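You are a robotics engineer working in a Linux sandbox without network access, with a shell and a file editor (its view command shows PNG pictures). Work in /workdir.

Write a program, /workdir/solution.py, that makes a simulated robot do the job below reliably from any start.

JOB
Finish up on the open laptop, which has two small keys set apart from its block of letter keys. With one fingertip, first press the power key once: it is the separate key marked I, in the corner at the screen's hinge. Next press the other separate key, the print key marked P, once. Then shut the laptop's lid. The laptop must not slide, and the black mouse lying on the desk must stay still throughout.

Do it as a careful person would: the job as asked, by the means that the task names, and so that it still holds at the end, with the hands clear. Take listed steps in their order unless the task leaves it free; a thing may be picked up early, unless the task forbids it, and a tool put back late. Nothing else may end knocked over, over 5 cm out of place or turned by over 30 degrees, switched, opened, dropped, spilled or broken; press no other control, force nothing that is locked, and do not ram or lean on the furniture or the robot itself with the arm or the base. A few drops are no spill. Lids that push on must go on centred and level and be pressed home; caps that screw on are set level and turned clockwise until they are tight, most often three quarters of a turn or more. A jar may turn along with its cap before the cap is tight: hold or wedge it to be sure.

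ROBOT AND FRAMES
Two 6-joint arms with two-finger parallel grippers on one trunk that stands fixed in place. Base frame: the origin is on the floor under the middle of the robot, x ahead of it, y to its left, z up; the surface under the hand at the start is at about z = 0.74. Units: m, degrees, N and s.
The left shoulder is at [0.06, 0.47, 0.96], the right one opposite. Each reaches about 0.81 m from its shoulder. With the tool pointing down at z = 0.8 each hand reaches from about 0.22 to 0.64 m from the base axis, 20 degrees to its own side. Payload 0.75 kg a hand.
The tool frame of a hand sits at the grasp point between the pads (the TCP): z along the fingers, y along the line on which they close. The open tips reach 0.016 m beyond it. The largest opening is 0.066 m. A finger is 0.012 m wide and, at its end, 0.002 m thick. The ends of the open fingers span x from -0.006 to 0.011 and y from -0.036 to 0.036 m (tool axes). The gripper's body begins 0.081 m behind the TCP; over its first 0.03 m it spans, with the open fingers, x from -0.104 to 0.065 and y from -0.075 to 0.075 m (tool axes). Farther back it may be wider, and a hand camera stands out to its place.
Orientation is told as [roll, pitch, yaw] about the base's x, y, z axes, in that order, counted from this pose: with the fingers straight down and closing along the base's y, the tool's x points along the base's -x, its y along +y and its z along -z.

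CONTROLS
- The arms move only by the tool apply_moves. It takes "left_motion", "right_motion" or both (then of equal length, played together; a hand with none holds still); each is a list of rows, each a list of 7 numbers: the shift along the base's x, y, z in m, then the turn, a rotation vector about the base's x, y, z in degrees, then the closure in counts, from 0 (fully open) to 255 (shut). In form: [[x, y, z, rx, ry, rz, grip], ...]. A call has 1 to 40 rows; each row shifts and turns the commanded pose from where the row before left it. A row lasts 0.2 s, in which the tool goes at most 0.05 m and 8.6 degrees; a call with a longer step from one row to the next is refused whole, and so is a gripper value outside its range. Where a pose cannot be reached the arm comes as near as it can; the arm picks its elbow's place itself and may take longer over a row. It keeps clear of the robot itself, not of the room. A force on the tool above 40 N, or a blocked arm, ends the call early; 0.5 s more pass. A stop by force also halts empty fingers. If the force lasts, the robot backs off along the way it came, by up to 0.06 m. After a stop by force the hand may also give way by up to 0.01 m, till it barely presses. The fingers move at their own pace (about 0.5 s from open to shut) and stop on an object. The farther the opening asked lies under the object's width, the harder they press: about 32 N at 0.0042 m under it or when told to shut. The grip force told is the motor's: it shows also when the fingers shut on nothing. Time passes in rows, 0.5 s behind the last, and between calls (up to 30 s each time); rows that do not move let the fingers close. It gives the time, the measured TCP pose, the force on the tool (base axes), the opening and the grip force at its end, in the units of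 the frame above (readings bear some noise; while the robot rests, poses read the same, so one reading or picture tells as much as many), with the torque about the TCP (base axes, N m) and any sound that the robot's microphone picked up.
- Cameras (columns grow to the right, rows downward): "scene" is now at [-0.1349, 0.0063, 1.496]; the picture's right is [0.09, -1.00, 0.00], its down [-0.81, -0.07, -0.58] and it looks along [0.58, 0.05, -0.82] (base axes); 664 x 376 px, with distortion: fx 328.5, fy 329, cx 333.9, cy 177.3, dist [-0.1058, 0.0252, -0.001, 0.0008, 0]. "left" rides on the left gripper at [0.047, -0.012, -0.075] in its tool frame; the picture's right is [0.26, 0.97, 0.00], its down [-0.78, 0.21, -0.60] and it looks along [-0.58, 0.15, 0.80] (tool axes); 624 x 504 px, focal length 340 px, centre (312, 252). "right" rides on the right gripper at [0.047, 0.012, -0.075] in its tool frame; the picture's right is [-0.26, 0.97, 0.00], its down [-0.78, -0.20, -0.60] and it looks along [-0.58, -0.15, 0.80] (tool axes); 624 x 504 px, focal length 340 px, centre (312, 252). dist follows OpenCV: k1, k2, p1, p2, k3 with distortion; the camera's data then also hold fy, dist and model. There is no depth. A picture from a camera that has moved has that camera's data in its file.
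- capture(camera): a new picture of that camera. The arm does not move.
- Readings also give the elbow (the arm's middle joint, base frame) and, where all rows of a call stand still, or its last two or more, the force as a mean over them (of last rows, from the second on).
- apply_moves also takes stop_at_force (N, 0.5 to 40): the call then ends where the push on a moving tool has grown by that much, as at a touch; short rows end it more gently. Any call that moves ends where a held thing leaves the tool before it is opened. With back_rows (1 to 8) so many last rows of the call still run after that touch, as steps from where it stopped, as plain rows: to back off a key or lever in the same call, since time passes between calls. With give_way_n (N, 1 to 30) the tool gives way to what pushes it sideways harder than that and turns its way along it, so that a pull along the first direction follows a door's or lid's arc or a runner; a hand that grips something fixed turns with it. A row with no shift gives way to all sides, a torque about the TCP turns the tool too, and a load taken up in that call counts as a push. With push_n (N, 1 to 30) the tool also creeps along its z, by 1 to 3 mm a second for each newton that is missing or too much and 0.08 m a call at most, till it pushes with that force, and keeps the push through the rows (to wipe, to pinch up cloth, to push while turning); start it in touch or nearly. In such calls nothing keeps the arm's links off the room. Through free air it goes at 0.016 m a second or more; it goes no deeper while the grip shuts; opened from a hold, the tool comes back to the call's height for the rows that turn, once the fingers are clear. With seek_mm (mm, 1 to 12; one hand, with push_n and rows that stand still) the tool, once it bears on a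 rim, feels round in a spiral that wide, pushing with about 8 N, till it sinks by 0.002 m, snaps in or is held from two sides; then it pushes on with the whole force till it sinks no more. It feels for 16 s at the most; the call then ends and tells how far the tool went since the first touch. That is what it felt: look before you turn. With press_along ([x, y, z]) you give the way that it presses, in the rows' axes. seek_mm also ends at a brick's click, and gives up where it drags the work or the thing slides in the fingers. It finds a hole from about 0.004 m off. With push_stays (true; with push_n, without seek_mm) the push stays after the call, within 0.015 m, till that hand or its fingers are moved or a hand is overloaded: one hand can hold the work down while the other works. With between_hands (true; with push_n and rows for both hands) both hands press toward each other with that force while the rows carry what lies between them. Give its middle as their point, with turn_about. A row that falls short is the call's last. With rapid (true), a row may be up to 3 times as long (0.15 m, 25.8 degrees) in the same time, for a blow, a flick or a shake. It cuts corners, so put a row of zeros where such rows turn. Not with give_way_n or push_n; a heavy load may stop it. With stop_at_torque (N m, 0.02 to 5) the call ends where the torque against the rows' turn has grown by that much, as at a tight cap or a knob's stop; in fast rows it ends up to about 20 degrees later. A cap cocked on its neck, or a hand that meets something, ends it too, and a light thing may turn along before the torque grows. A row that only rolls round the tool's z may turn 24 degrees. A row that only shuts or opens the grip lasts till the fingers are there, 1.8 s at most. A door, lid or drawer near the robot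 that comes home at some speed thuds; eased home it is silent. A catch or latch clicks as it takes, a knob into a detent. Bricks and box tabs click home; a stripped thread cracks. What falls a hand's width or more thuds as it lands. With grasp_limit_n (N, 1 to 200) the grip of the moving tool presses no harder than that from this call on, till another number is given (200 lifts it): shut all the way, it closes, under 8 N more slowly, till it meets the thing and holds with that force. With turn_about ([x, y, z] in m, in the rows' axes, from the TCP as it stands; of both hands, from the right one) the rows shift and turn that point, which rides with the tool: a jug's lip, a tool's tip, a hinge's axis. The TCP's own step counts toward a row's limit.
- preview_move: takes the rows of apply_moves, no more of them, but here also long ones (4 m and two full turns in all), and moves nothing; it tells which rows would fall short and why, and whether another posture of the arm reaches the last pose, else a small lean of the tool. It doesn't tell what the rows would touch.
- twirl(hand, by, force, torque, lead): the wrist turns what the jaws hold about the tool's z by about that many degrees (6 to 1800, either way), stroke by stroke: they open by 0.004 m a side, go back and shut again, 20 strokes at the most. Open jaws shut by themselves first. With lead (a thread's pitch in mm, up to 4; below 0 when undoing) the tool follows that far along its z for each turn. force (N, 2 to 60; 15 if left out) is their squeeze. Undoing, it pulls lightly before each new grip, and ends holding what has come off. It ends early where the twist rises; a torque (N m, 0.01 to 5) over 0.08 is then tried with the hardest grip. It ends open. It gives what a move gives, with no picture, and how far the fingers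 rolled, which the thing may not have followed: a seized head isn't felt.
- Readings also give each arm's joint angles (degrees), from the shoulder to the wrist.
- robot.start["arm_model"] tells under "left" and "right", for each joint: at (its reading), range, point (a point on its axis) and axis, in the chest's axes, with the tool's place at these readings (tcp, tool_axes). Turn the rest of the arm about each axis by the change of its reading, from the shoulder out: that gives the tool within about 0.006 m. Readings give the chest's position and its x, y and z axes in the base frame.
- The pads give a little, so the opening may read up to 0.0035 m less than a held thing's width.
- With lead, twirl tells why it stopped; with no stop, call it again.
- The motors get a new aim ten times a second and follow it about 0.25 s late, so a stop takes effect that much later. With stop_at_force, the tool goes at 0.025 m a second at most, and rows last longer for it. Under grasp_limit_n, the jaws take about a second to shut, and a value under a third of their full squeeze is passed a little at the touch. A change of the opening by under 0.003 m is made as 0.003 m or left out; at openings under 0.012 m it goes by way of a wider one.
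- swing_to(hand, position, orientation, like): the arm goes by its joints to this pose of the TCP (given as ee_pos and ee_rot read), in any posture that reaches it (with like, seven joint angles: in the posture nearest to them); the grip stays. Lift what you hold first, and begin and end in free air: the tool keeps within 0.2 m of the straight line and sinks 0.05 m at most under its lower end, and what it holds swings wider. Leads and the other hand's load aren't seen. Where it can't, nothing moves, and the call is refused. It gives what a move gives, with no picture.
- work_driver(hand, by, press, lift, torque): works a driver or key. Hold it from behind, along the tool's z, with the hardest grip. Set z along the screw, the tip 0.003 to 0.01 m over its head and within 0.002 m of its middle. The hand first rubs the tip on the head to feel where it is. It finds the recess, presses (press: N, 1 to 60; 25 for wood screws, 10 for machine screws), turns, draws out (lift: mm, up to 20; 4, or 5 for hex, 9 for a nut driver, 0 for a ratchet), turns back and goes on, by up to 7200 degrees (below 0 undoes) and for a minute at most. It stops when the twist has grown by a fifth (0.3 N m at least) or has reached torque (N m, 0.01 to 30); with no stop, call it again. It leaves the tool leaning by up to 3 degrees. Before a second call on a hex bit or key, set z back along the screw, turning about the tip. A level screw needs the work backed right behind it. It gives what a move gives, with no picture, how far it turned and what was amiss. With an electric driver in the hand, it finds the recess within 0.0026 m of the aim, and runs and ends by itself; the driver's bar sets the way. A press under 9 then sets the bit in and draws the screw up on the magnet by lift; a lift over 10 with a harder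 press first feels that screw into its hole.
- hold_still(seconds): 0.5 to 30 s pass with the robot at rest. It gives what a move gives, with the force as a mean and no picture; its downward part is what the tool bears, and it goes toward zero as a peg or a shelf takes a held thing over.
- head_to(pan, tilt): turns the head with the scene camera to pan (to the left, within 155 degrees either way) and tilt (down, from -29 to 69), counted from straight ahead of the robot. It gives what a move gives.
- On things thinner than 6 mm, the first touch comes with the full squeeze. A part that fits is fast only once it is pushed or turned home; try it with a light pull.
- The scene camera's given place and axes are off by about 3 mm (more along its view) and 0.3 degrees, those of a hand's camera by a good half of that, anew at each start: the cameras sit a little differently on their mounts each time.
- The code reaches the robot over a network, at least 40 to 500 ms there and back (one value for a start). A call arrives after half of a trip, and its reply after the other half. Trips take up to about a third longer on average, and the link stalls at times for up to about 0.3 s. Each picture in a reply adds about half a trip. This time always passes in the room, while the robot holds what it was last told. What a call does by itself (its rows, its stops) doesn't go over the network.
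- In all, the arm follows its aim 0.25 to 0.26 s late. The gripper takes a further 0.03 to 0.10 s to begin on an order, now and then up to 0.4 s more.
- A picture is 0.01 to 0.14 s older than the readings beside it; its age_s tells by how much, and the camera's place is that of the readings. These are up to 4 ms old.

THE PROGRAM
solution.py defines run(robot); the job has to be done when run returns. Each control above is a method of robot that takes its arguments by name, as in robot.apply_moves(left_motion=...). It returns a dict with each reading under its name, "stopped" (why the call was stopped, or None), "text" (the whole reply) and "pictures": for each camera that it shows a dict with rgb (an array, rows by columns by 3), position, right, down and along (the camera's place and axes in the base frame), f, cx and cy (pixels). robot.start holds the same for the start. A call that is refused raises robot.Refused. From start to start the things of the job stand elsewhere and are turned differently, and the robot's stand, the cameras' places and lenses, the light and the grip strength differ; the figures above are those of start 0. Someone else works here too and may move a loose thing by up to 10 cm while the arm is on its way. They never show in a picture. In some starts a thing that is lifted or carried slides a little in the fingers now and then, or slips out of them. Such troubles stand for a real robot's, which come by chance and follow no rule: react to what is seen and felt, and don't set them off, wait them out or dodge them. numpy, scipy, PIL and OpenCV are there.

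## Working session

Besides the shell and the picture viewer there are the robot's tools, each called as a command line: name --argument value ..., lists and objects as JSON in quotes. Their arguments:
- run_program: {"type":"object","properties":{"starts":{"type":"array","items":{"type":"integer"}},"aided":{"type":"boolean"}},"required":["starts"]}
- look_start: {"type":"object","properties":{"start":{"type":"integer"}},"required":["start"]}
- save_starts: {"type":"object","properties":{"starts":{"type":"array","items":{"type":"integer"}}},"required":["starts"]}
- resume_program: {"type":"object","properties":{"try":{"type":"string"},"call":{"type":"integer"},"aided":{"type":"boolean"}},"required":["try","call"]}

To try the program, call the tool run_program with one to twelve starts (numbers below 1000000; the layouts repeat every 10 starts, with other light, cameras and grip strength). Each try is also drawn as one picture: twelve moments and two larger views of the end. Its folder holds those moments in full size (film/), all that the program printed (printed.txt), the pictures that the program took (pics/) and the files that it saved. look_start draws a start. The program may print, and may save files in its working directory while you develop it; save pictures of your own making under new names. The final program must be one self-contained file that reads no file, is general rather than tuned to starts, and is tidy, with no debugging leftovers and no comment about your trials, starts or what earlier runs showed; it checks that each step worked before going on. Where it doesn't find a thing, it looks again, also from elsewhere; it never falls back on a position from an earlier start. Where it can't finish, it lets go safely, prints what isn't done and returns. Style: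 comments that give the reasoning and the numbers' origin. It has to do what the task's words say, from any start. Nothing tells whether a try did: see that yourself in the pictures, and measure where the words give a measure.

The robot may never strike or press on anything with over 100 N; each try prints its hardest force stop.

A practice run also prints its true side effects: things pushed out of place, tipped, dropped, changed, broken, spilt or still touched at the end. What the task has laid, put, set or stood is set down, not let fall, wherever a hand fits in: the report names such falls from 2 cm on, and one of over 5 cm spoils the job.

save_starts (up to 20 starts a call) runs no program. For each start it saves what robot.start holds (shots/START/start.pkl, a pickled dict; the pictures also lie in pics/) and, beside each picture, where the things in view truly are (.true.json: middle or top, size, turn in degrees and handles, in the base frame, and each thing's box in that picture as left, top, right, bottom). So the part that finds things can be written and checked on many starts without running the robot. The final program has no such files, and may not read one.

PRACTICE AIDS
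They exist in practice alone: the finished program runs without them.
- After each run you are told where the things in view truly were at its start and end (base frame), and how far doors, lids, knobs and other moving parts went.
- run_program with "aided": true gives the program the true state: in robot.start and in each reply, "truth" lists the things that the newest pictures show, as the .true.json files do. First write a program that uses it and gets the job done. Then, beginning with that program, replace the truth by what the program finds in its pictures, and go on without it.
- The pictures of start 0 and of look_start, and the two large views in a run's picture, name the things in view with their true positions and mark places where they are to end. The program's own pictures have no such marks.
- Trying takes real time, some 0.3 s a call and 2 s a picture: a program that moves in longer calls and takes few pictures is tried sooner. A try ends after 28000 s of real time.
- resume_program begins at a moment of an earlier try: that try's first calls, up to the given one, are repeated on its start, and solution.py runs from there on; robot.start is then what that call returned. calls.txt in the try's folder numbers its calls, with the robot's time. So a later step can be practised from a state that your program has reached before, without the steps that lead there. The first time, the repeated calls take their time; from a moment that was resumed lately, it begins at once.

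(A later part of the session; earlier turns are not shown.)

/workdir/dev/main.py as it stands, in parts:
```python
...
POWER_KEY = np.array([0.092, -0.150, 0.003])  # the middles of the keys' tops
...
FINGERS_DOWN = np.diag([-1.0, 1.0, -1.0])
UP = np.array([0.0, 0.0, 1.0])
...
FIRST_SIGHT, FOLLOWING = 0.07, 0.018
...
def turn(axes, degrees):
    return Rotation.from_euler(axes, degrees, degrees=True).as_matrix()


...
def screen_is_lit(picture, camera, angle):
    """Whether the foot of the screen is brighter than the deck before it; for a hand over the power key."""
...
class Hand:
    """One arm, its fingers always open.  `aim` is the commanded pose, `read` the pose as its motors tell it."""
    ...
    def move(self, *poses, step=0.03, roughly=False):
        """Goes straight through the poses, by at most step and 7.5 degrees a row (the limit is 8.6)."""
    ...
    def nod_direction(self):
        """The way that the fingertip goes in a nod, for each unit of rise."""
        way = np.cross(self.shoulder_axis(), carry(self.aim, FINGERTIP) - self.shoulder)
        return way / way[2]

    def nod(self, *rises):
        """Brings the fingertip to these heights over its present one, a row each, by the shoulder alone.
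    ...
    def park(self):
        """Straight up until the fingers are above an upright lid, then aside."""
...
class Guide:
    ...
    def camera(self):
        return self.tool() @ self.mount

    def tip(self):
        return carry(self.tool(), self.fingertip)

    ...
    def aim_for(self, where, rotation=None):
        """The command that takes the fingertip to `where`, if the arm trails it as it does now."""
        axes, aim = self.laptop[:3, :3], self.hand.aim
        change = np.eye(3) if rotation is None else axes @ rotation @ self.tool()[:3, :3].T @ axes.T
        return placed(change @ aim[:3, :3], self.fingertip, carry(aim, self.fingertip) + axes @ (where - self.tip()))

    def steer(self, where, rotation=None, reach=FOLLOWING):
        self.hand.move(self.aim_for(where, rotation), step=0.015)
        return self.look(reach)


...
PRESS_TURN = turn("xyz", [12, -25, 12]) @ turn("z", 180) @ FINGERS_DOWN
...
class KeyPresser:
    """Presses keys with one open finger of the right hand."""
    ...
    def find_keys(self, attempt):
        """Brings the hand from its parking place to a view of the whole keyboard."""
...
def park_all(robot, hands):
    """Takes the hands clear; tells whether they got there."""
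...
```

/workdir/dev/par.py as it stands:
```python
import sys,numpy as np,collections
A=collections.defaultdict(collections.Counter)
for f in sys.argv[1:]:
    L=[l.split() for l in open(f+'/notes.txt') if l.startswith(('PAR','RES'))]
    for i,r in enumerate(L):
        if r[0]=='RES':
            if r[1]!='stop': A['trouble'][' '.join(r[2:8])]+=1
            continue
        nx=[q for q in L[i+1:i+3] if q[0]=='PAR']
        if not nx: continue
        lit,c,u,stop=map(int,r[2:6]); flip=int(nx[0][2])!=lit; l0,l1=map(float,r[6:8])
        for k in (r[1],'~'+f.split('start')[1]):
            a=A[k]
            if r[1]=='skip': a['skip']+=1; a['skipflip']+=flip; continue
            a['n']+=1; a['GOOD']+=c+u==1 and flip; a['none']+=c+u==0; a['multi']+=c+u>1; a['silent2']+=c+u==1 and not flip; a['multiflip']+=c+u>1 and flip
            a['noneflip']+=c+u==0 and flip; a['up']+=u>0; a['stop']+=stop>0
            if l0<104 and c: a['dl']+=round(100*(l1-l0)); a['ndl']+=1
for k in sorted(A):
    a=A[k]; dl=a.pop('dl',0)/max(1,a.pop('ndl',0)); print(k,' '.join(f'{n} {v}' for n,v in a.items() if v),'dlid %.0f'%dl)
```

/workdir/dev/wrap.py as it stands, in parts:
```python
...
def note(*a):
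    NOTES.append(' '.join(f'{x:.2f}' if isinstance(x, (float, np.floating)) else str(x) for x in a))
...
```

run_program --starts '[4,14,24,34,9,19,29,39]' --aided true

```text
start 4: the program ran to its end; ended at 1165 s after 1190 calls; force stops 1, the hardest at 40 N; side effects: none; picture: runs/035_start4/film.png
truly, at the start (base frame, m): laptop power key middle [0.522, -0.07, 0.759], slid to -0.0 (shut 0.0, open 0.003); laptop print key middle [0.46, -0.07, 0.759], slid to -0.0 (shut 0.0, open 0.003); laptop lid middle [0.574, 0.08, 0.88], turned to 100.2 degrees (shut 0.0, open 105.0); mouse middle [0.501, -0.194, 0.76], turned 63.0 degrees; laptop middle [0.43, 0.08, 0.751], turned -90.0 degrees; desk mat middle [0.43, 0.0, 0.741], turned -90.0 degrees
truly, at the end (base frame, m): laptop lid middle [0.581, 0.078, 0.878], turned to 105.0 degrees (shut 0.0, open 105.0); mouse middle [0.506, -0.208, 0.76], turned 62.0 degrees
truly, parts that move: laptop power key slides from 0 (shut) to 3 (open) mm: -0 at the start, -0 to 3 on the way, -0 at the end; laptop print key slides from 0 (shut) to 3 (open) mm: -0 at the start, -0 to -0 on the way, -0 at the end; laptop lid turns from 0 (shut) to 105 (open) degrees: 100.2 at the start, 100.2 to 105 on the way, 105 at the end

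start 14: the program ran to its end; ended at 1401 s after 1211 calls; force stops 0; side effects: none; picture: runs/035_start14/film.png
truly, at the start (base frame, m): laptop power key middle [0.522, -0.07, 0.759], slid to -0.0 (shut 0.0, open 0.003); laptop print key middle [0.46, -0.07, 0.759], slid to -0.0 (shut 0.0, open 0.003); laptop lid middle [0.574, 0.08, 0.88], turned to 100.2 degrees (shut 0.0, open 105.0); mouse middle [0.501, -0.194, 0.76], turned 63.0 degrees; laptop middle [0.43, 0.08, 0.751], turned -90.0 degrees; desk mat middle [0.43, 0.0, 0.741], turned -90.0 degrees; laptop cord middle [0.563, 0.225, 0.745]
truly, at the end (base frame, m): laptop lid middle [0.579, 0.078, 0.877], turned to 105.0 degrees (shut 0.0, open 105.0); mouse middle [0.496, -0.206, 0.76], turned 63.0 degrees
truly, parts that move: laptop power key slides from 0 (shut) to 3 (open) mm: -0 at the start, -0 to 3 on the way, -0 at the end; laptop print key slides from 0 (shut) to 3 (open) mm: -0 at the start, -0 to -0 on the way, -0 at the end; laptop lid turns from 0 (shut) to 105 (open) degrees: 100.2 at the start, 100.2 to 105 on the way, 105 at the end

start 24: the program ran to its end; ended at 1179 s after 1229 calls; force stops 3, the hardest at 40 N; side effects: none; picture: runs/035_start24/film.png
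truly, at the start (base frame, m): laptop power key middle [0.522, -0.07, 0.759], slid to -0.0 (shut 0.0, open 0.003); laptop print key middle [0.46, -0.07, 0.759], slid to -0.0 (shut 0.0, open 0.003); laptop lid middle [0.574, 0.08, 0.88], turned to 100.2 degrees (shut 0.0, open 105.0); mouse middle [0.501, -0.194, 0.76], turned 63.0 degrees; laptop middle [0.43, 0.08, 0.751], turned -90.0 degrees; desk mat middle [0.43, 0.0, 0.741], turned -90.0 degrees
truly, at the end (base frame, m): laptop lid middle [0.57, 0.071, 0.878], turned to 105.0 degrees (shut 0.0, open 105.0); mouse middle [0.496, -0.206, 0.76], turned 62.0 degrees
truly, parts that move: laptop power key slides from 0 (shut) to 3 (open) mm: -0 at the start, -0 to 3 on the way, -0 at the end; laptop print key slides from 0 (shut) to 3 (open) mm: -0 at the start, -0 to -0 on the way, -0 at the end; laptop lid turns from 0 (shut) to 105 (open) degrees: 100.2 at the start, 100.2 to 105 on the way, 105 at the end

start 34: the program ran to its end; ended at 1336 s after 1189 calls; force stops 0; side effects: none; picture: runs/035_start34/film.png
truly, at the start (base frame, m): laptop power key middle [0.522, -0.07, 0.759], slid to -0.0 (shut 0.0, open 0.003); laptop print key middle [0.46, -0.07, 0.759], slid to -0.0 (shut 0.0, open 0.003); laptop lid middle [0.574, 0.08, 0.88], turned to 100.2 degrees (shut 0.0, open 105.0); mouse middle [0.501, -0.194, 0.76], turned 63.0 degrees; laptop middle [0.43, 0.08, 0.751], turned -90.0 degrees; desk mat middle [0.43, 0.0, 0.741], turned -90.0 degrees; laptop cord middle [0.563, 0.225, 0.745]
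truly, at the end (base frame, m): laptop print key middle [0.462, -0.074, 0.759], slid to -0.0 (shut 0.0, open 0.003); laptop lid middle [0.583, 0.078, 0.878], turned to 105.0 degrees (shut 0.0, open 105.0); mouse middle [0.501, -0.206, 0.76], turned 62.0 degrees
truly, parts that move: laptop power key slides from 0 (shut) to 3 (open) mm: -0 at the start, -0 to 3 on the way, -0 at the end; laptop print key slides from 0 (shut) to 3 (open) mm: -0 at the start, -0 to -0 on the way, -0 at the end; laptop lid turns from 0 (shut) to 105 (open) degrees: 100.2 at the start, 100.2 to 105 on the way, 105 at the end; card reader cancel key slides from 0 (shut) to 3 (open) mm: -0 at the start, -0 to -0 on the way, -0 at the end; card reader zero key slides from 0 (shut) to 3 (open) mm: -0 at the start, -0 to -0 on the way, -0 at the end; card reader seven key slides from 0 (shut) to 3 (open) mm: -0 at the start, -0 to -0 on the way, -0 at the end; card reader eight key slides from 0 (shut) to 3 (open) mm: -0 at the start, -0 to -0 on the way, -0 at the end; card reader nine key slides from 0 (shut) to 3 (open) mm: -0 at the start, -0 to -0 on the way, -0 at the end

start 9: the program ran to its end; ended at 1071 s after 1195 calls; force stops 1, the hardest at 40 N; side effects: none; picture: runs/035_start9/film.png
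truly, at the start (base frame, m): laptop power key middle [0.472, -0.07, 0.759], slid to -0.0 (shut 0.0, open 0.003); laptop print key middle [0.41, -0.07, 0.759], slid to -0.0 (shut 0.0, open 0.003); laptop lid middle [0.524, 0.08, 0.88], turned to 100.2 degrees (shut 0.0, open 105.0); mouse middle [0.482, -0.222, 0.76], turned -8.0 degrees; laptop middle [0.38, 0.08, 0.751], turned -90.0 degrees; desk mat middle [0.38, 0.0, 0.741], turned -90.0 degrees
truly, at the end (base frame, m): laptop print key middle [0.413, -0.074, 0.759], slid to -0.0 (shut 0.0, open 0.003); laptop lid middle [0.529, 0.082, 0.878], turned to 105.0 degrees (shut 0.0, open 105.0); mouse middle [0.489, -0.231, 0.76], turned -8.0 degrees; brush water cup middle [0.515, -0.365, 0.781], turned 0.0 degrees; newspaper middle [0.56, 0.52, 0.896], its own corners [[0.436, 0.712, 0.896], [0.429, 0.332, 0.896], [0.684, 0.328, 0.897], [0.691, 0.708, 0.897]], 100% lying open
truly, parts that move: laptop power key slides from 0 (shut) to 3 (open) mm: -0 at the start, -0 to 3 on the way, -0 at the end; laptop print key slides from 0 (shut) to 3 (open) mm: -0 at the start, -0 to -0 on the way, -0 at the end; laptop lid turns from 0 (shut) to 105 (open) degrees: 100.2 at the start, 100.2 to 105 on the way, 105 at the end

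start 19: the program ran to its end; ended at 1402 s after 1248 calls; force stops 1, the hardest at 40 N; side effects: none; picture: runs/035_start19/film.png
truly, at the start (base frame, m): laptop power key middle [0.472, -0.07, 0.759], slid to -0.0 (shut 0.0, open 0.003); laptop print key middle [0.41, -0.07, 0.759], slid to -0.0 (shut 0.0, open 0.003); laptop lid middle [0.524, 0.08, 0.88], turned to 100.2 degrees (shut 0.0, open 105.0); mouse middle [0.482, -0.222, 0.76], turned -8.0 degrees; laptop middle [0.38, 0.08, 0.751], turned -90.0 degrees; desk mat middle [0.38, 0.0, 0.741], turned -90.0 degrees; laptop cord middle [0.513, 0.225, 0.745]
truly, at the end (base frame, m): laptop print key middle [0.415, -0.073, 0.759], slid to -0.0 (shut 0.0, open 0.003); laptop lid middle [0.53, 0.084, 0.878], turned to 105.0 degrees (shut 0.0, open 105.0); mouse middle [0.495, -0.229, 0.76], turned -8.0 degrees; brush water cup middle [0.515, -0.365, 0.781], turned 0.0 degrees; newspaper middle [0.56, 0.52, 0.896], its own corners [[0.436, 0.712, 0.896], [0.429, 0.332, 0.896], [0.684, 0.328, 0.897], [0.691, 0.708, 0.897]], 100% lying open
truly, parts that move: laptop power key slides from 0 (shut) to 3 (open) mm: -0 at the start, -0 to 3 on the way, -0 at the end; laptop print key slides from 0 (shut) to 3 (open) mm: -0 at the start, -0 to -0 on the way, -0 at the end; laptop lid turns from 0 (shut) to 105 (open) degrees: 100.2 at the start, 100.2 to 105 on the way, 105 at the end

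start 29: the program ran to its end; ended at 1311 s after 1217 calls; force stops 0; side effects: none; picture: runs/035_start29/film.png
truly, at the start (base frame, m): laptop power key middle [0.472, -0.07, 0.759], slid to -0.0 (shut 0.0, open 0.003); laptop print key middle [0.41, -0.07, 0.759], slid to -0.0 (shut 0.0, open 0.003); laptop lid middle [0.524, 0.08, 0.88], turned to 100.2 degrees (shut 0.0, open 105.0); mouse middle [0.482, -0.222, 0.76], turned -8.0 degrees; laptop middle [0.38, 0.08, 0.751], turned -90.0 degrees; desk mat middle [0.38, 0.0, 0.741], turned -90.0 degrees; laptop cord middle [0.513, 0.225, 0.745]
truly, at the end (base frame, m): laptop print key middle [0.416, -0.075, 0.759], slid to -0.0 (shut 0.0, open 0.003); laptop lid middle [0.529, 0.082, 0.878], turned to 105.0 degrees (shut 0.0, open 105.0); mouse middle [0.493, -0.232, 0.76], turned -10.0 degrees; brush water cup middle [0.515, -0.365, 0.781], turned 0.0 degrees; newspaper middle [0.56, 0.52, 0.896], its own corners [[0.436, 0.712, 0.896], [0.429, 0.332, 0.896], [0.684, 0.328, 0.897], [0.691, 0.708, 0.897]], 100% lying open
truly, parts that move: laptop power key slides from 0 (shut) to 3 (open) mm: -0 at the start, -0 to 3 on the way, -0 at the end; laptop print key slides from 0 (shut) to 3 (open) mm: -0 at the start, -0 to -0 on the way, -0 at the end; laptop lid turns from 0 (shut) to 105 (open) degrees: 100.2 at the start, 100.2 to 105 on the way, 105 at the end; card reader nine key slides from 0 (shut) to 3 (open) mm: -0 at the start, -0 to -0 on the way, -0 at the end

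start 39: the program ran to its end; ended at 1143 s after 1192 calls; force stops 1, the hardest at 40 N; side effects: none; picture: runs/035_start39/film.png
truly, at the start (base frame, m): laptop power key middle [0.472, -0.07, 0.759], slid to -0.0 (shut 0.0, open 0.003); laptop print key middle [0.41, -0.07, 0.759], slid to -0.0 (shut 0.0, open 0.003); laptop lid middle [0.524, 0.08, 0.88], turned to 100.2 degrees (shut 0.0, open 105.0); mouse middle [0.482, -0.222, 0.76], turned -8.0 degrees; laptop middle [0.38, 0.08, 0.751], turned -90.0 degrees; desk mat middle [0.38, 0.0, 0.741], turned -90.0 degrees
truly, at the end (base frame, m): laptop print key middle [0.418, -0.077, 0.759], slid to -0.0 (shut 0.0, open 0.003); laptop lid middle [0.529, 0.082, 0.878], turned to 104.9 degrees (shut 0.0, open 105.0); mouse middle [0.495, -0.235, 0.76], turned -6.0 degrees; brush water cup middle [0.515, -0.365, 0.781], turned 0.0 degrees; newspaper middle [0.56, 0.52, 0.896], its own corners [[0.436, 0.712, 0.896], [0.429, 0.332, 0.896], [0.684, 0.328, 0.897], [0.691, 0.708, 0.897]], 100% lying open; gift box lid middle [0.31, -0.59, 0.764], turned -82.0 degrees
truly, parts that move: laptop power key slides from 0 (shut) to 3 (open) mm: -0 at the start, -0 to 3 on the way, -0 at the end; laptop print key slides from 0 (shut) to 3 (open) mm: -0 at the start, -0 to -0 on the way, -0 at the end; laptop lid turns from 0 (shut) to 105 (open) degrees: 100.2 at the start, 100.2 to 105 on the way, 104.9 at the end
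```

```bash
cd /workdir; python dev/par.py runs/035*
```

```text
base n 148 GOOD 138 none 5 multi 4 silent2 1 noneflip 1 dlid 45
flat n 142 GOOD 128 none 8 multi 5 silent2 1 multiflip 5 noneflip 2 up 1 dlid 25
half n 144 GOOD 133 none 5 multi 5 silent2 1 multiflip 3 stop 3 dlid 38
lean40 n 143 GOOD 132 multi 10 silent2 1 multiflip 4 dlid 39
pad n 137 GOOD 122 none 11 multi 1 silent2 3 multiflip 1 noneflip 2 stop 2 dlid 0
shut n 142 GOOD 137 none 1 multi 2 silent2 2 multiflip 1 up 1 stop 2 dlid 54
skip skip 78 dlid 0
trouble flat the keys are not where 8 pad the keys are not where 2 half the keys are not where 8 dlid 0
~14 n 92 GOOD 77 none 7 multi 5 silent2 3 multiflip 2 noneflip 1 skip 22 dlid 34
~19 n 107 GOOD 104 multi 3 multiflip 1 stop 1 skip 5 dlid 56
~24 n 112 GOOD 98 none 6 multi 5 silent2 3 multiflip 2 noneflip 2 up 1 stop 3 skip 7 dlid 49
~29 n 109 GOOD 107 multi 2 multiflip 1 skip 6 dlid 31
~34 n 104 GOOD 91 none 8 multi 4 silent2 1 multiflip 3 skip 13 dlid 51
~39 n 111 GOOD 109 silent2 2 stop 1 skip 8 dlid 46
~4 n 108 GOOD 94 none 9 multi 5 multiflip 3 noneflip 2 up 1 stop 1 skip 11 dlid 24
~9 n 113 GOOD 110 multi 3 multiflip 2 stop 1 skip 6 dlid 27
```

```bash
cd /workdir; cat > dev/par2.py <<'EOF'
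import sys,glob,numpy as np
def load(pat):
    out=[]
    for f in sorted(glob.glob(pat)):
        L=[l.split() for l in open(f+'/notes.txt') if l.startswith('PAR')]
        for r,q in zip(L,L[1:]):
            if r[1]=='skip': continue
            lit,c,u,stop=map(int,r[2:6]); flip=int(q[2])!=lit
            kind='good' if c+u==1 and flip else 'none' if c+u==0 else 'bad'
            out.append(dict(v=r[1],start=int(f.split('start')[1]),kind=kind,c=c+u,flip=flip,p0=np.array(r[8:11],float),p1=np.array(r[11:14],float),x=[float(a) for a in r[14:]]))
    return out
if __name__=='__main__':
  np.set_printoptions(precision=1,suppress=True)
  for pat in sys.argv[1:]:
    D=load(f'runs/{pat}*')
    for v in sorted({d['v'] for d in D}):
        E=[d for d in D if d['v']==v]
        print(pat,v,len(E),'bad',sum(d['kind']=='bad' for d in E),'none',sum(d['kind']=='none' for d in E),'p0',np.mean([d['p0'] for d in E],0),np.std([d['p0'] for d in E],0),'p1',np.mean([d['p1'] for d in E],0),np.std([d['p1'] for d in E],0))
    for name,fn,edges in (('p0z',lambda d:d['p0'][2],[-2,1,2,3,4,5,6,7,8,10,13,30]),('p1x',lambda d:d['p1'][0],[-9,-3,-2,-1,0,1,2,3,9]),('p1y',lambda d:d['p1'][1],[-9,-3,-2,-1,0,1,2,3,9]),('p1z',lambda d:d['p1'][2],[-9,-6.5,-6,-5.5,-5,-4.5,-4,-3,9])):
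        print(' ',name,' '.join(f"{a}:{sum(d['kind']=='bad' for d in D if a<=fn(d)<b)}+{sum(d['kind']=='none' for d in D if a<=fn(d)<b)}/{sum(a<=fn(d)<b for d in D)}" for a,b in zip(edges,edges[1:])))
EOF
python dev/par2.py 031 035; diff <(sed -n '/^class Hand/,/^def find_laptop\|^def glance/p' runs/031_start9/solution.py) <(sed -n '/^class Hand/,/^def find_laptop\|^def glance/p' runs/035_start9/solution.py)
```

```text
031 f15 165 bad 22 none 0 p0 [ 0.3 -0.   1.9] [1.  0.9 1.3] p1 [-1.  -1.9 -5.9] [1.  0.8 0.4]
031 f9 160 bad 30 none 0 p0 [ 0.2 -0.1  2. ] [0.8 1.  1.1] p1 [-1.3 -1.9 -5.7] [1.  1.  0.4]
031 f9g 163 bad 24 none 0 p0 [ 0.  -0.2  1.9] [0.9 1.  1.3] p1 [-1.5 -2.  -5.7] [0.9 1.  0.4]
031 f9r 162 bad 29 none 0 p0 [-0.6  1.   2. ] [1.1 1.  1.3] p1 [-2.2 -0.7 -5.6] [1.  0.9 0.4]
031 slowg 160 bad 38 none 0 p0 [ 0.2 -0.1  2. ] [0.9 1.  1.2] p1 [-1.1 -1.9 -5.6] [0.9 0.9 0.5]
031 v25 156 bad 31 none 1 p0 [ 0.2 -0.   2. ] [1.  1.  1.3] p1 [-1.1 -1.7 -5.6] [1.1 1.1 0.4]
  p0z -2:57+1/212 1:45+0/241 2:45+0/294 3:27+0/218 4:0+0/1 5:0+0/0 6:0+0/0 7:0+0/0 8:0+0/0 10:0+0/0 13:0+0/0
  p1x -9:11+0/66 -3:31+0/190 -2:66+0/348 -1:53+0/277 0:13+0/76 1:0+1/9 2:0+0/0 3:0+0/0
  p1y -9:16+0/87 -3:52+0/283 -2:63+1/349 -1:30+0/183 0:10+0/54 1:2+0/8 2:1+0/2 3:0+0/0
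  p1z -9:3+0/34 -6.5:28+0/172 -6:66+0/423 -5.5:62+0/286 -5:12+0/42 -4.5:1+1/7 -4:2+0/2 -3:0+0/0
035 base 148 bad 5 none 5 p0 [-0.3 -2.3  4.3] [1.6 1.2 1. ] p1 [-2.4 -4.6 -5.8] [1.3 1.2 0.5]
035 flat 142 bad 6 none 8 p0 [-1.  -1.3  5. ] [1.8 1.2 1.2] p1 [-3.5 -3.6 -6. ] [2.3 1.1 0.7]
035 half 144 bad 6 none 5 p0 [-0.4 -2.   5.5] [1.6 1.3 1.2] p1 [-3.  -4.2 -5.7] [1.3 1.3 0.4]
035 lean40 143 bad 11 none 0 p0 [-1.5 -0.7  5. ] [1.3 1.6 1.3] p1 [-3.7 -2.9 -5.8] [1.6 1.5 1.2]
035 pad 137 bad 4 none 11 p0 [-0.3 -1.7  5.4] [1.4 1.2 1.5] p1 [-2.9 -3.7 -5.8] [1.5 1.3 0.4]
035 shut 142 bad 4 none 1 p0 [-0.3 -2.   5.5] [1.4 1.3 1.3] p1 [-2.9 -4.2 -5.7] [1.3 1.3 0.5]
  p0z -2:0+0/1 1:1+0/11 2:2+0/30 3:5+1/121 4:6+6/245 5:9+8/259 6:6+6/120 7:7+3/50 8:0+6/18 10:0+0/1 13:0+0/0
  p1x -9:22+10/413 -3:7+8/207 -2:6+5/157 -1:1+6/61 0:0+1/16 1:0+0/1 2:0+0/1 3:0+0/0
  p1y -9:17+30/654 -3:9+0/119 -2:3+0/54 -1:6+0/24 0:0+0/3 1:1+0/2 2:0+0/0 3:0+0/0
  p1z -9:13+13/102 -6.5:5+9/165 -6:9+8/326 -5.5:6+0/194 -5:2+0/61 -4.5:1+0/5 -4:0+0/1 -3:0+0/2
9c9
<         self.clicks = 0
---
>         self.clicks, self.parked = 0, False
29c29
<         rows, last = [], self.aim
---
>         rows, last, self.parked = [], self.aim, False
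85a86
>         self.parked = True
128c129
< def find_laptop(robot):
---
> def glance(robot):
```

```bash
cd /workdir; cat > dev/exp36.py <<'EOF'

def run(robot):
    hands = left, hand = Hand(robot, "left"), Hand(robot, "right")
    park_all(robot, hands)
    rng = np.random.default_rng(int(robot.start['right_ee_pos'][0] * 1e4))
    def T(n, k='now', d=np.nan): return {t['name']: t for t in robot.last.get('truth', [])}.get(n, {}).get(k, d)
    P = KeyPresser(hand); G = None; troubles = 0; names = list(PLAN); offset = np.zeros(3); H = 0.021
    for k in range(COUNT):
        if troubles > 8: break
        if k % len(names) == 0: rng.shuffle(names)
        sn = names[k % len(names)]; V = PLAN[sn]
        ROT = turn("xyz", V.get('rot', [12, -25, 12])) @ turn("z", 180) @ FINGERS_DOWN
        key = POWER_KEY + np.r_[V.get('off', [0, 0]), 0] / 1000
        try:
            if G is None:
                hand.park(); P.find_keys(0); G = P.guide; G.steer(key + [-0.04, 0, 0.14], PRESS_TURN, FIRST_SIGHT)
                G.steer(key + [-0.02, 0, 0.09], PRESS_TURN)
            hand.move(G.aim_for(key + [-0.012, 0, 0.075], ROT), step=0.02)
            slant = G.laptop[:3, :3].T @ hand.nod_direction()
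            pic = G.steer(key + slant * H + UP * 0.024 - offset)
            lit = int(screen_is_lit(pic, G.camera(), T('laptop lid', d=104)))
            hand.move(G.aim_for(key + slant * H + UP * 0.010 - offset), step=0.015)
            G.steer(key + slant * H - offset)
            robot.log[:] = robot.log[-1:]
            cA = hand.clicks
            for n in range(V.get('nods', 1)):
                if n == 0 or (G.tip() - key)[2] > V['gap'] + 0.002: hand.nod(*np.linspace(0, key[2] + V['gap'] - G.tip()[2], 4)[1:])
            l0, c0, p0, stop = T('laptop lid'), hand.clicks, (G.tip() - POWER_KEY) * 1e3, 0
            k0 = T('laptop power key') * 1e3
            miss = G.tip() - key - slant * ((G.tip() - key)[2] + 0.003); offset += 0.3 * miss
            if norm(miss) < 0.005 and p0[2] > -2:
                try: hand.nod(*V.get('go', lambda z: [-z - 0.016])((G.tip() - key)[2]))
                except Trouble: stop = 1
            else: sn = 'skip'
            c1, p1 = hand.clicks, (G.tip() - POWER_KEY) * 1e3
            try: hand.nod(0.035, 0.055)
            except Trouble: stop = 2; hand.nod(0.035, 0.055)
            note('PAR', sn, lit, c1 - c0, hand.clicks - c1, stop, l0, T('laptop lid'), *p0, *p1, n, k0, c0 - cA)
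            if stop: note('RES stop'); G = None
        except (Trouble, robot.Refused) as e:
            note('RES trouble', sn, str(e)[:100]); G = None; troubles += 1
    hand.park()
EOF
cat > dev/v.py <<'EOF'
COUNT = 98
PLAN = dict(g5=dict(gap=0.005), old=dict(gap=0.002, nods=3, go=lambda z: [-z - 0.0178]), g0=dict(gap=0.0), g10=dict(gap=0.010),
            g5neg=dict(gap=0.005, off=[-2, -3]), g5pos=dict(gap=0.005, off=[3, 3]),
            g5slow=dict(gap=0.005, go=lambda z: np.linspace(0, -z - 0.011, 9)[1:]))
EOF
cat dev/main.py dev/exp36.py dev/v.py dev/wrap.py > solution.py
```

```text
(no output)
```

run_program --starts '[4,14,24,34,9,29,39,1,21,31]' --aided true

```text
start 4: the program ran to its end; ended at 878 s after 903 calls; force stops 0; side effects: none; picture: runs/036_start4/film.png
truly, at the start (base frame, m): laptop power key middle [0.522, -0.07, 0.759], slid to -0.0 (shut 0.0, open 0.003); laptop print key middle [0.46, -0.07, 0.759], slid to -0.0 (shut 0.0, open 0.003); laptop lid middle [0.574, 0.08, 0.88], turned to 100.2 degrees (shut 0.0, open 105.0); mouse middle [0.501, -0.194, 0.76], turned 63.0 degrees; laptop middle [0.43, 0.08, 0.751], turned -90.0 degrees; desk mat middle [0.43, 0.0, 0.741], turned -90.0 degrees
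truly, at the end (base frame, m): laptop lid middle [0.584, 0.08, 0.878], turned to 105.0 degrees (shut 0.0, open 105.0); mouse middle [0.512, -0.2, 0.76], turned 64.0 degrees
truly, parts that move: laptop power key slides from 0 (shut) to 3 (open) mm: -0 at the start, -0 to 3 on the way, -0 at the end; laptop print key slides from 0 (shut) to 3 (open) mm: -0 at the start, -0 to -0 on the way, -0 at the end; laptop lid turns from 0 (shut) to 105 (open) degrees: 100.2 at the start, 100.2 to 105 on the way, 105 at the end

start 14: the program ran to its end; ended at 1033 s after 917 calls; force stops 1, the hardest at 40 N; side effects: none; picture: runs/036_start14/film.png
truly, at the start (base frame, m): laptop power key middle [0.522, -0.07, 0.759], slid to -0.0 (shut 0.0, open 0.003); laptop print key middle [0.46, -0.07, 0.759], slid to -0.0 (shut 0.0, open 0.003); laptop lid middle [0.574, 0.08, 0.88], turned to 100.2 degrees (shut 0.0, open 105.0); mouse middle [0.501, -0.194, 0.76], turned 63.0 degrees; laptop middle [0.43, 0.08, 0.751], turned -90.0 degrees; desk mat middle [0.43, 0.0, 0.741], turned -90.0 degrees; laptop cord middle [0.563, 0.225, 0.745]
truly, at the end (base frame, m): laptop lid middle [0.584, 0.082, 0.878], turned to 105.0 degrees (shut 0.0, open 105.0); mouse middle [0.514, -0.201, 0.76], turned 65.0 degrees
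truly, parts that move: laptop power key slides from 0 (shut) to 3 (open) mm: -0 at the start, -0 to 3 on the way, -0 at the end; laptop print key slides from 0 (shut) to 3 (open) mm: -0 at the start, -0 to -0 on the way, -0 at the end; laptop lid turns from 0 (shut) to 105 (open) degrees: 100.2 at the start, 100.2 to 105 on the way, 105 at the end

start 24: the program ran to its end; ended at 854 s after 907 calls; force stops 0; side effects: none; picture: runs/036_start24/film.png
truly, at the start (base frame, m): laptop power key middle [0.522, -0.07, 0.759], slid to -0.0 (shut 0.0, open 0.003); laptop print key middle [0.46, -0.07, 0.759], slid to -0.0 (shut 0.0, open 0.003); laptop lid middle [0.574, 0.08, 0.88], turned to 100.2 degrees (shut 0.0, open 105.0); mouse middle [0.501, -0.194, 0.76], turned 63.0 degrees; laptop middle [0.43, 0.08, 0.751], turned -90.0 degrees; desk mat middle [0.43, 0.0, 0.741], turned -90.0 degrees
truly, at the end (base frame, m): laptop lid middle [0.584, 0.076, 0.878], turned to 105.0 degrees (shut 0.0, open 105.0); mouse middle [0.506, -0.204, 0.76], turned 62.0 degrees
truly, parts that move: laptop power key slides from 0 (shut) to 3 (open) mm: -0 at the start, -0 to 3 on the way, -0 at the end; laptop print key slides from 0 (shut) to 3 (open) mm: -0 at the start, -0 to -0 on the way, -0 at the end; laptop lid turns from 0 (shut) to 105 (open) degrees: 100.2 at the start, 100.2 to 105 on the way, 105 at the end

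start 34: the program ran to its end; ended at 1005 s after 906 calls; force stops 0; side effects: none; picture: runs/036_start34/film.png
truly, at the start (base frame, m): laptop power key middle [0.522, -0.07, 0.759], slid to -0.0 (shut 0.0, open 0.003); laptop print key middle [0.46, -0.07, 0.759], slid to -0.0 (shut 0.0, open 0.003); laptop lid middle [0.574, 0.08, 0.88], turned to 100.2 degrees (shut 0.0, open 105.0); mouse middle [0.501, -0.194, 0.76], turned 63.0 degrees; laptop middle [0.43, 0.08, 0.751], turned -90.0 degrees; desk mat middle [0.43, 0.0, 0.741], turned -90.0 degrees; laptop cord middle [0.563, 0.225, 0.745]
truly, at the end (base frame, m): laptop print key middle [0.47, -0.075, 0.759], slid to -0.0 (shut 0.0, open 0.003); laptop lid middle [0.587, 0.08, 0.878], turned to 104.8 degrees (shut 0.0, open 105.0); mouse middle [0.515, -0.2, 0.76], turned 65.0 degrees
truly, parts that move: laptop power key slides from 0 (shut) to 3 (open) mm: -0 at the start, -0 to 3 on the way, -0 at the end; laptop print key slides from 0 (shut) to 3 (open) mm: -0 at the start, -0 to -0 on the way, -0 at the end; laptop lid turns from 0 (shut) to 105 (open) degrees: 100.2 at the start, 100.2 to 105 on the way, 104.8 at the end; card reader cancel key slides from 0 (shut) to 3 (open) mm: -0 at the start, -0 to -0 on the way, -0 at the end; card reader zero key slides from 0 (shut) to 3 (open) mm: -0 at the start, -0 to -0 on the way, -0 at the end; card reader seven key slides from 0 (shut) to 3 (open) mm: -0 at the start, -0 to -0 on the way, -0 at the end; card reader eight key slides from 0 (shut) to 3 (open) mm: -0 at the start, -0 to -0 on the way, -0 at the end; card reader nine key slides from 0 (shut) to 3 (open) mm: -0 at the start, -0 to -0 on the way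, -0 at the end

start 9: the program ran to its end; ended at 828 s after 923 calls; force stops 1, the hardest at 40 N; side effects: none; picture: runs/036_start9/film.png
truly, at the start (base frame, m): laptop power key middle [0.472, -0.07, 0.759], slid to -0.0 (shut 0.0, open 0.003); laptop print key middle [0.41, -0.07, 0.759], slid to -0.0 (shut 0.0, open 0.003); laptop lid middle [0.524, 0.08, 0.88], turned to 100.2 degrees (shut 0.0, open 105.0); mouse middle [0.482, -0.222, 0.76], turned -8.0 degrees; laptop middle [0.38, 0.08, 0.751], turned -90.0 degrees; desk mat middle [0.38, 0.0, 0.741], turned -90.0 degrees
truly, at the end (base frame, m): laptop print key middle [0.415, -0.079, 0.759], slid to -0.0 (shut 0.0, open 0.003); laptop lid middle [0.53, 0.078, 0.878], turned to 105.0 degrees (shut 0.0, open 105.0); mouse middle [0.492, -0.235, 0.76], turned -10.0 degrees; brush water cup middle [0.515, -0.365, 0.781], turned 0.0 degrees; newspaper middle [0.56, 0.52, 0.896], its own corners [[0.436, 0.712, 0.896], [0.429, 0.332, 0.896], [0.684, 0.328, 0.897], [0.691, 0.708, 0.897]], 100% lying open
truly, parts that move: laptop power key slides from 0 (shut) to 3 (open) mm: -0 at the start, -0 to 3 on the way, -0 at the end; laptop print key slides from 0 (shut) to 3 (open) mm: -0 at the start, -0 to -0 on the way, -0 at the end; laptop lid turns from 0 (shut) to 105 (open) degrees: 100.2 at the start, 100.2 to 105 on the way, 105 at the end

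start 29: the program ran to its end; ended at 980 s after 923 calls; force stops 1, the hardest at 40 N; side effects: none; picture: runs/036_start29/film.png
truly, at the start (base frame, m): laptop power key middle [0.472, -0.07, 0.759], slid to -0.0 (shut 0.0, open 0.003); laptop print key middle [0.41, -0.07, 0.759], slid to -0.0 (shut 0.0, open 0.003); laptop lid middle [0.524, 0.08, 0.88], turned to 100.2 degrees (shut 0.0, open 105.0); mouse middle [0.482, -0.222, 0.76], turned -8.0 degrees; laptop middle [0.38, 0.08, 0.751], turned -90.0 degrees; desk mat middle [0.38, 0.0, 0.741], turned -90.0 degrees; laptop cord middle [0.513, 0.225, 0.745]
truly, at the end (base frame, m): laptop print key middle [0.417, -0.079, 0.759], slid to -0.0 (shut 0.0, open 0.003); laptop lid middle [0.532, 0.078, 0.878], turned to 105.0 degrees (shut 0.0, open 105.0); mouse middle [0.487, -0.235, 0.76], turned -10.0 degrees; brush water cup middle [0.515, -0.365, 0.781], turned 0.0 degrees; newspaper middle [0.56, 0.52, 0.896], its own corners [[0.436, 0.712, 0.896], [0.429, 0.332, 0.896], [0.684, 0.328, 0.897], [0.691, 0.708, 0.897]], 100% lying open
truly, parts that move: laptop power key slides from 0 (shut) to 3 (open) mm: -0 at the start, -0 to 3 on the way, -0 at the end; laptop print key slides from 0 (shut) to 3 (open) mm: -0 at the start, -0 to -0 on the way, -0 at the end; laptop lid turns from 0 (shut) to 105 (open) degrees: 100.2 at the start, 100.2 to 105 on the way, 105 at the end; card reader nine key slides from 0 (shut) to 3 (open) mm: -0 at the start, -0 to -0 on the way, -0 at the end

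start 39: the program ran to its end; ended at 886 s after 923 calls; force stops 1, the hardest at 40 N; side effects: none; picture: runs/036_start39/film.png
truly, at the start (base frame, m): laptop power key middle [0.472, -0.07, 0.759], slid to -0.0 (shut 0.0, open 0.003); laptop print key middle [0.41, -0.07, 0.759], slid to -0.0 (shut 0.0, open 0.003); laptop lid middle [0.524, 0.08, 0.88], turned to 100.2 degrees (shut 0.0, open 105.0); mouse middle [0.482, -0.222, 0.76], turned -8.0 degrees; laptop middle [0.38, 0.08, 0.751], turned -90.0 degrees; desk mat middle [0.38, 0.0, 0.741], turned -90.0 degrees
truly, at the end (base frame, m): laptop print key middle [0.415, -0.078, 0.759], slid to -0.0 (shut 0.0, open 0.003); laptop lid middle [0.532, 0.077, 0.878], turned to 104.8 degrees (shut 0.0, open 105.0); mouse middle [0.49, -0.234, 0.76], turned -8.0 degrees; brush water cup middle [0.515, -0.365, 0.781], turned 0.0 degrees; newspaper middle [0.56, 0.52, 0.896], its own corners [[0.436, 0.712, 0.896], [0.429, 0.332, 0.896], [0.684, 0.328, 0.897], [0.691, 0.708, 0.897]], 100% lying open
truly, parts that move: laptop power key slides from 0 (shut) to 3 (open) mm: -0 at the start, -0 to 3 on the way, -0 at the end; laptop print key slides from 0 (shut) to 3 (open) mm: -0 at the start, -0 to -0 on the way, -0 at the end; laptop lid turns from 0 (shut) to 105 (open) degrees: 100.2 at the start, 100.2 to 105 on the way, 104.8 at the end

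start 1: the program ran to its end; ended at 918 s after 907 calls; force stops 0; side effects: none; picture: runs/036_start1/film.png
truly, at the start (base frame, m): laptop power key middle [0.472, -0.07, 0.759], slid to -0.0 (shut 0.0, open 0.003); laptop print key middle [0.41, -0.07, 0.759], slid to -0.0 (shut 0.0, open 0.003); laptop lid middle [0.524, 0.08, 0.88], turned to 100.2 degrees (shut 0.0, open 105.0); mouse middle [0.467, -0.17, 0.76], turned 19.0 degrees; desk mat middle [0.38, 0.0, 0.741], turned -90.0 degrees; laptop middle [0.38, 0.08, 0.751], turned -90.0 degrees
truly, at the end (base frame, m): laptop print key middle [0.414, -0.078, 0.759], slid to -0.0 (shut 0.0, open 0.003); laptop lid middle [0.532, 0.075, 0.878], turned to 104.7 degrees (shut 0.0, open 105.0); mouse middle [0.477, -0.188, 0.76], turned 17.0 degrees; brush water cup middle [0.515, -0.365, 0.781], turned 0.0 degrees; newspaper middle [0.56, 0.52, 0.896], its own corners [[0.436, 0.712, 0.896], [0.429, 0.332, 0.896], [0.684, 0.328, 0.897], [0.691, 0.708, 0.897]], 100% lying open
truly, parts that move: laptop power key slides from 0 (shut) to 3 (open) mm: -0 at the start, -0 to 3 on the way, -0 at the end; laptop print key slides from 0 (shut) to 3 (open) mm: -0 at the start, -0 to -0 on the way, -0 at the end; laptop lid turns from 0 (shut) to 105 (open) degrees: 100.2 at the start, 100.2 to 105 on the way, 104.7 at the end

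start 21: the program ran to its end; ended at 915 s after 943 calls; force stops 1, the hardest at 40 N; side effects: none; picture: runs/036_start21/film.png
truly, at the start (base frame, m): laptop power key middle [0.472, -0.07, 0.759], slid to -0.0 (shut 0.0, open 0.003); laptop print key middle [0.41, -0.07, 0.759], slid to -0.0 (shut 0.0, open 0.003); laptop lid middle [0.524, 0.08, 0.88], turned to 100.2 degrees (shut 0.0, open 105.0); mouse middle [0.467, -0.17, 0.76], turned 19.0 degrees; laptop middle [0.38, 0.08, 0.751], turned -90.0 degrees; desk mat middle [0.38, 0.0, 0.741], turned -90.0 degrees; laptop cord middle [0.513, 0.225, 0.745]
truly, at the end (base frame, m): laptop power key middle [0.476, -0.075, 0.759], slid to -0.0 (shut 0.0, open 0.003); laptop print key middle [0.414, -0.078, 0.759], slid to -0.0 (shut 0.0, open 0.003); laptop lid middle [0.532, 0.077, 0.878], turned to 105.0 degrees (shut 0.0, open 105.0); mouse middle [0.471, -0.185, 0.76], turned 18.0 degrees; brush water cup middle [0.515, -0.365, 0.781], turned 0.0 degrees; newspaper middle [0.56, 0.52, 0.896], its own corners [[0.436, 0.712, 0.896], [0.429, 0.332, 0.896], [0.684, 0.328, 0.897], [0.691, 0.708, 0.897]], 100% lying open
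truly, parts that move: laptop power key slides from 0 (shut) to 3 (open) mm: -0 at the start, -0 to 3 on the way, -0 at the end; laptop print key slides from 0 (shut) to 3 (open) mm: -0 at the start, -0 to -0 on the way, -0 at the end; laptop lid turns from 0 (shut) to 105 (open) degrees: 100.2 at the start, 100.2 to 105 on the way, 105 at the end

start 31: the program ran to its end; ended at 819 s after 905 calls; force stops 0; side effects: none; picture: runs/036_start31/film.png
truly, at the start (base frame, m): laptop power key middle [0.472, -0.07, 0.759], slid to -0.0 (shut 0.0, open 0.003); laptop print key middle [0.41, -0.07, 0.759], slid to -0.0 (shut 0.0, open 0.003); laptop lid middle [0.524, 0.08, 0.88], turned to 100.2 degrees (shut 0.0, open 105.0); mouse middle [0.467, -0.17, 0.76], turned 19.0 degrees; laptop middle [0.38, 0.08, 0.751], turned -90.0 degrees; desk mat middle [0.38, 0.0, 0.741], turned -90.0 degrees
truly, at the end (base frame, m): laptop print key middle [0.414, -0.079, 0.759], slid to -0.0 (shut 0.0, open 0.003); laptop lid middle [0.533, 0.075, 0.878], turned to 105.0 degrees (shut 0.0, open 105.0); mouse middle [0.472, -0.183, 0.76], turned 16.0 degrees; brush water cup middle [0.515, -0.365, 0.781], turned 0.0 degrees; newspaper middle [0.56, 0.52, 0.896], its own corners [[0.436, 0.712, 0.896], [0.429, 0.332, 0.896], [0.684, 0.328, 0.897], [0.691, 0.708, 0.897]], 100% lying open
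truly, parts that move: laptop power key slides from 0 (shut) to 3 (open) mm: -0 at the start, -0 to 3 on the way, -0 at the end; laptop print key slides from 0 (shut) to 3 (open) mm: -0 at the start, -0 to -0 on the way, -0 at the end; laptop lid turns from 0 (shut) to 105 (open) degrees: 100.2 at the start, 100.2 to 105 on the way, 105 at the end
```

```bash
cd /workdir; python dev/par.py runs/036* | grep -v "^~"; python dev/par2.py 036
```

```text
g0 n 125 GOOD 91 multi 19 silent2 15 multiflip 6 dlid 46
g10 n 137 GOOD 126 multi 11 multiflip 11 stop 3 dlid 37
g5 n 137 GOOD 134 multi 3 multiflip 2 dlid 42
g5neg n 139 GOOD 111 none 23 multi 4 silent2 1 multiflip 4 noneflip 2 stop 2 dlid 62
g5pos n 137 GOOD 131 multi 5 silent2 1 multiflip 2 dlid 52
g5slow n 138 GOOD 101 none 1 multi 24 silent2 12 multiflip 7 noneflip 1 up 1 dlid 48
old n 133 GOOD 121 multi 9 silent2 3 multiflip 7 dlid 47
skip skip 21 dlid 0
trouble g5 the keys are not where 1 g5pos the keys are not where 1 dlid 0
036 g0 125 bad 34 none 0 p0 [-0.9 -0.7  0.6] [0.9 1.  1.3] p1 [-2.1 -2.  -5.9] [1.1 1.  0.5]
036 g10 137 bad 11 none 0 p0 [ 1.6  1.4 10.1] [1.  1.  1.6] p1 [-1.9 -2.1 -5.9] [1.1 0.9 0.5]
036 g5 137 bad 3 none 0 p0 [0.3 0.4 5. ] [0.9 1.1 1.5] p1 [-2.  -1.9 -5.9] [1.  1.  0.5]
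036 g5neg 140 bad 5 none 23 p0 [-1.7 -2.3  5.3] [1.  1.1 1.5] p1 [-4.  -5.  -6.1] [1.2 1.4 0.5]
036 g5pos 137 bad 6 none 0 p0 [3.4 3.4 5. ] [0.9 1.  1.6] p1 [ 1.1  1.  -5.9] [0.9 1.  0.5]
036 g5slow 138 bad 36 none 1 p0 [0.5 0.5 5.5] [1.  0.9 1.5] p1 [-1.9 -2.  -5.7] [1.1 0.9 0.5]
036 old 133 bad 12 none 0 p0 [-0.6 -0.4  1.9] [1.  1.  1.4] p1 [-2. -2. -6.] [1.1 1.1 0.5]
  p0z -2:35+2/115 1:8+0/72 2:5+2/77 3:11+3/105 4:12+1/123 5:9+3/137 6:11+6/127 7:7+5/56 8:1+2/53 10:8+0/79 13:0+0/3
  p1x -9:20+19/229 -3:29+1/218 -2:40+4/232 -1:13+0/137 0:1+0/53 1:4+0/56 2:0+0/20 3:0+0/2
  p1y -9:12+23/226 -3:37+0/235 -2:39+0/258 -1:10+1/89 0:5+0/65 1:4+0/51 2:0+0/17 3:0+0/6
  p1z -9:12+16/120 -6.5:28+5/268 -6:39+2/359 -5.5:26+0/179 -5:2+1/18 -4.5:0+0/3 -4:0+0/0 -3:0+0/0
```

```bash
cd /workdir; python - <<'EOF'
import sys; sys.path.insert(0,'dev')
from par2 import *
import collections
D=[d for d in load('runs/036*')+load('runs/035*') if d['v'] not in('g5slow',) and d['kind']!='none']
E=[d for d in load('runs/031*') if d['v']=='f15']
F=[d for d in load('runs/031*') if d['v'] in('f9','f9g','f9r')]
for name,S in (('035+036',D),('036',[d for d in D if d['x']]),('031 f15',E),('031 f9',F)):
  print(name)
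  for a,b in zip([-2,-1,0,1,2,3,4,5,6,7,8,9,10,11],[-1,0,1,2,3,4,5,6,7,8,9,10,11,15]):
    s=[d for d in S if a<=d['p0'][2]<b]
    if s: print('  ',a,len(s),'%.1f%%'%(100*np.mean([d['kind']=='bad' for d in s])),dict(collections.Counter(f"{d['c']}{'F' if d['flip'] else 'n'}" for d in s if d['kind']=='bad')))
D=load('runs/036*')
print('key depth before stroke',collections.Counter((d['v'],d['x'][1]>0.05,d['x'][2]) for d in D if d['x'][1]>0.05 or d['x'][2]))
print(collections.Counter(f"{d['c']}{'F' if d['flip'] else 'n'}" for d in D if d['v']=='g5slow'))
for s in sorted({d['start'] for d in D}):
    print(s,[(v,sum(d['kind']=='bad' for d in D if d['start']==s and d['v']==v)) for v in ('g0','old','g10')],'p1z %.1f'%np.mean([d['p1'][2] for d in D if d['start']==s]))
n=[d for d in D+load('runs/035*') if d['kind']=='none']; print('none p1',np.percentile([d['p1'] for d in n],[5,50,95],axis=0).round(1).tolist())
EOF
```

```text
035+036
   -2 20 35.0% {'1n': 3, '2n': 3, '2F': 1}
   -1 45 35.6% {'1n': 9, '2F': 3, '2n': 4}
   0 49 24.5% {'1n': 4, '2F': 3, '2n': 5}
   1 82 11.0% {'1n': 2, '2n': 4, '2F': 3}
   2 102 5.9% {'2F': 3, '1n': 1, '2n': 2}
   3 205 3.9% {'2F': 3, '2n': 2, '1n': 3}
   4 334 3.6% {'2n': 4, '2F': 8}
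   5 348 2.6% {'1n': 2, '2F': 4, '2n': 3}
   6 204 4.9% {'2F': 4, '2n': 2, '1n': 4}
   7 82 11.0% {'2F': 5, '2n': 3, '1n': 1}
   8 28 0.0% {}
   9 31 3.2% {'2F': 1}
   10 40 0.0% {}
   11 42 19.0% {'2F': 8}
036
   -2 20 35.0% {'1n': 3, '2n': 3, '2F': 1}
   -1 45 35.6% {'1n': 9, '2F': 3, '2n': 4}
   0 48 25.0% {'1n': 4, '2F': 3, '2n': 5}
   1 71 11.3% {'1n': 2, '2n': 3, '2F': 3}
   2 72 5.6% {'2F': 3, '1n': 1}
   3 85 3.5% {'2F': 2, '2n': 1}
   4 95 6.3% {'2n': 2, '2F': 4}
   5 97 0.0% {}
   6 90 4.4% {'2F': 2, '2n': 1, '1n': 1}
   7 35 5.7% {'2F': 2}
   8 20 0.0% {}
   9 27 3.7% {'2F': 1}
   10 39 0.0% {}
   11 42 19.0% {'2F': 8}
031 f15
   -2 1 0.0% {}
   -1 12 33.3% {'2F': 1, '1n': 2, '2n': 1}
   0 29 34.5% {'1n': 4, '2F': 3, '2n': 3}
   1 36 11.1% {'1n': 1, '2n': 3}
   2 49 6.1% {'1n': 1, '2F': 1, '2n': 1}
   3 38 2.6% {'2n': 1}
031 f9
   -2 6 16.7% {'1n': 1}
   -1 35 37.1% {'2n': 3, '1n': 8, '2F': 2}
   0 65 21.5% {'2n': 4, '2F': 2, '1n': 8}
   1 125 19.2% {'2n': 10, '2F': 6, '1n': 8}
   2 148 14.2% {'1n': 3, '2F': 7, '2n': 11}
   3 105 9.5% {'2n': 7, '1n': 2, '2F': 1}
   4 1 0.0% {}
key depth before stroke Counter({('old', True, 0.0): 1})
Counter({'1F': 101, '2n': 17, '1n': 12, '2F': 7, '0F': 1})
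1 [('g0', 2), ('old', 0), ('g10', 0)] p1z -6.2
4 [('g0', 3), ('old', 1), ('g10', 1)] p1z -6.2
9 [('g0', 2), ('old', 0), ('g10', 1)] p1z -5.7
14 [('g0', 2), ('old', 3), ('g10', 2)] p1z -6.3
21 [('g0', 3), ('old', 3), ('g10', 0)] p1z -5.7
24 [('g0', 4), ('old', 1), ('g10', 4)] p1z -5.9
29 [('g0', 5), ('old', 0), ('g10', 0)] p1z -5.4
31 [('g0', 5), ('old', 0), ('g10', 2)] p1z -5.6
34 [('g0', 2), ('old', 1), ('g10', 1)] p1z -6.4
39 [('g0', 6), ('old', 3), ('g10', 0)] p1z -5.9
none p1 [[-5.8, -8.4, -7.2], [-3.2, -6.5, -6.6], [-0.5, -4.5, -5.7]]
```

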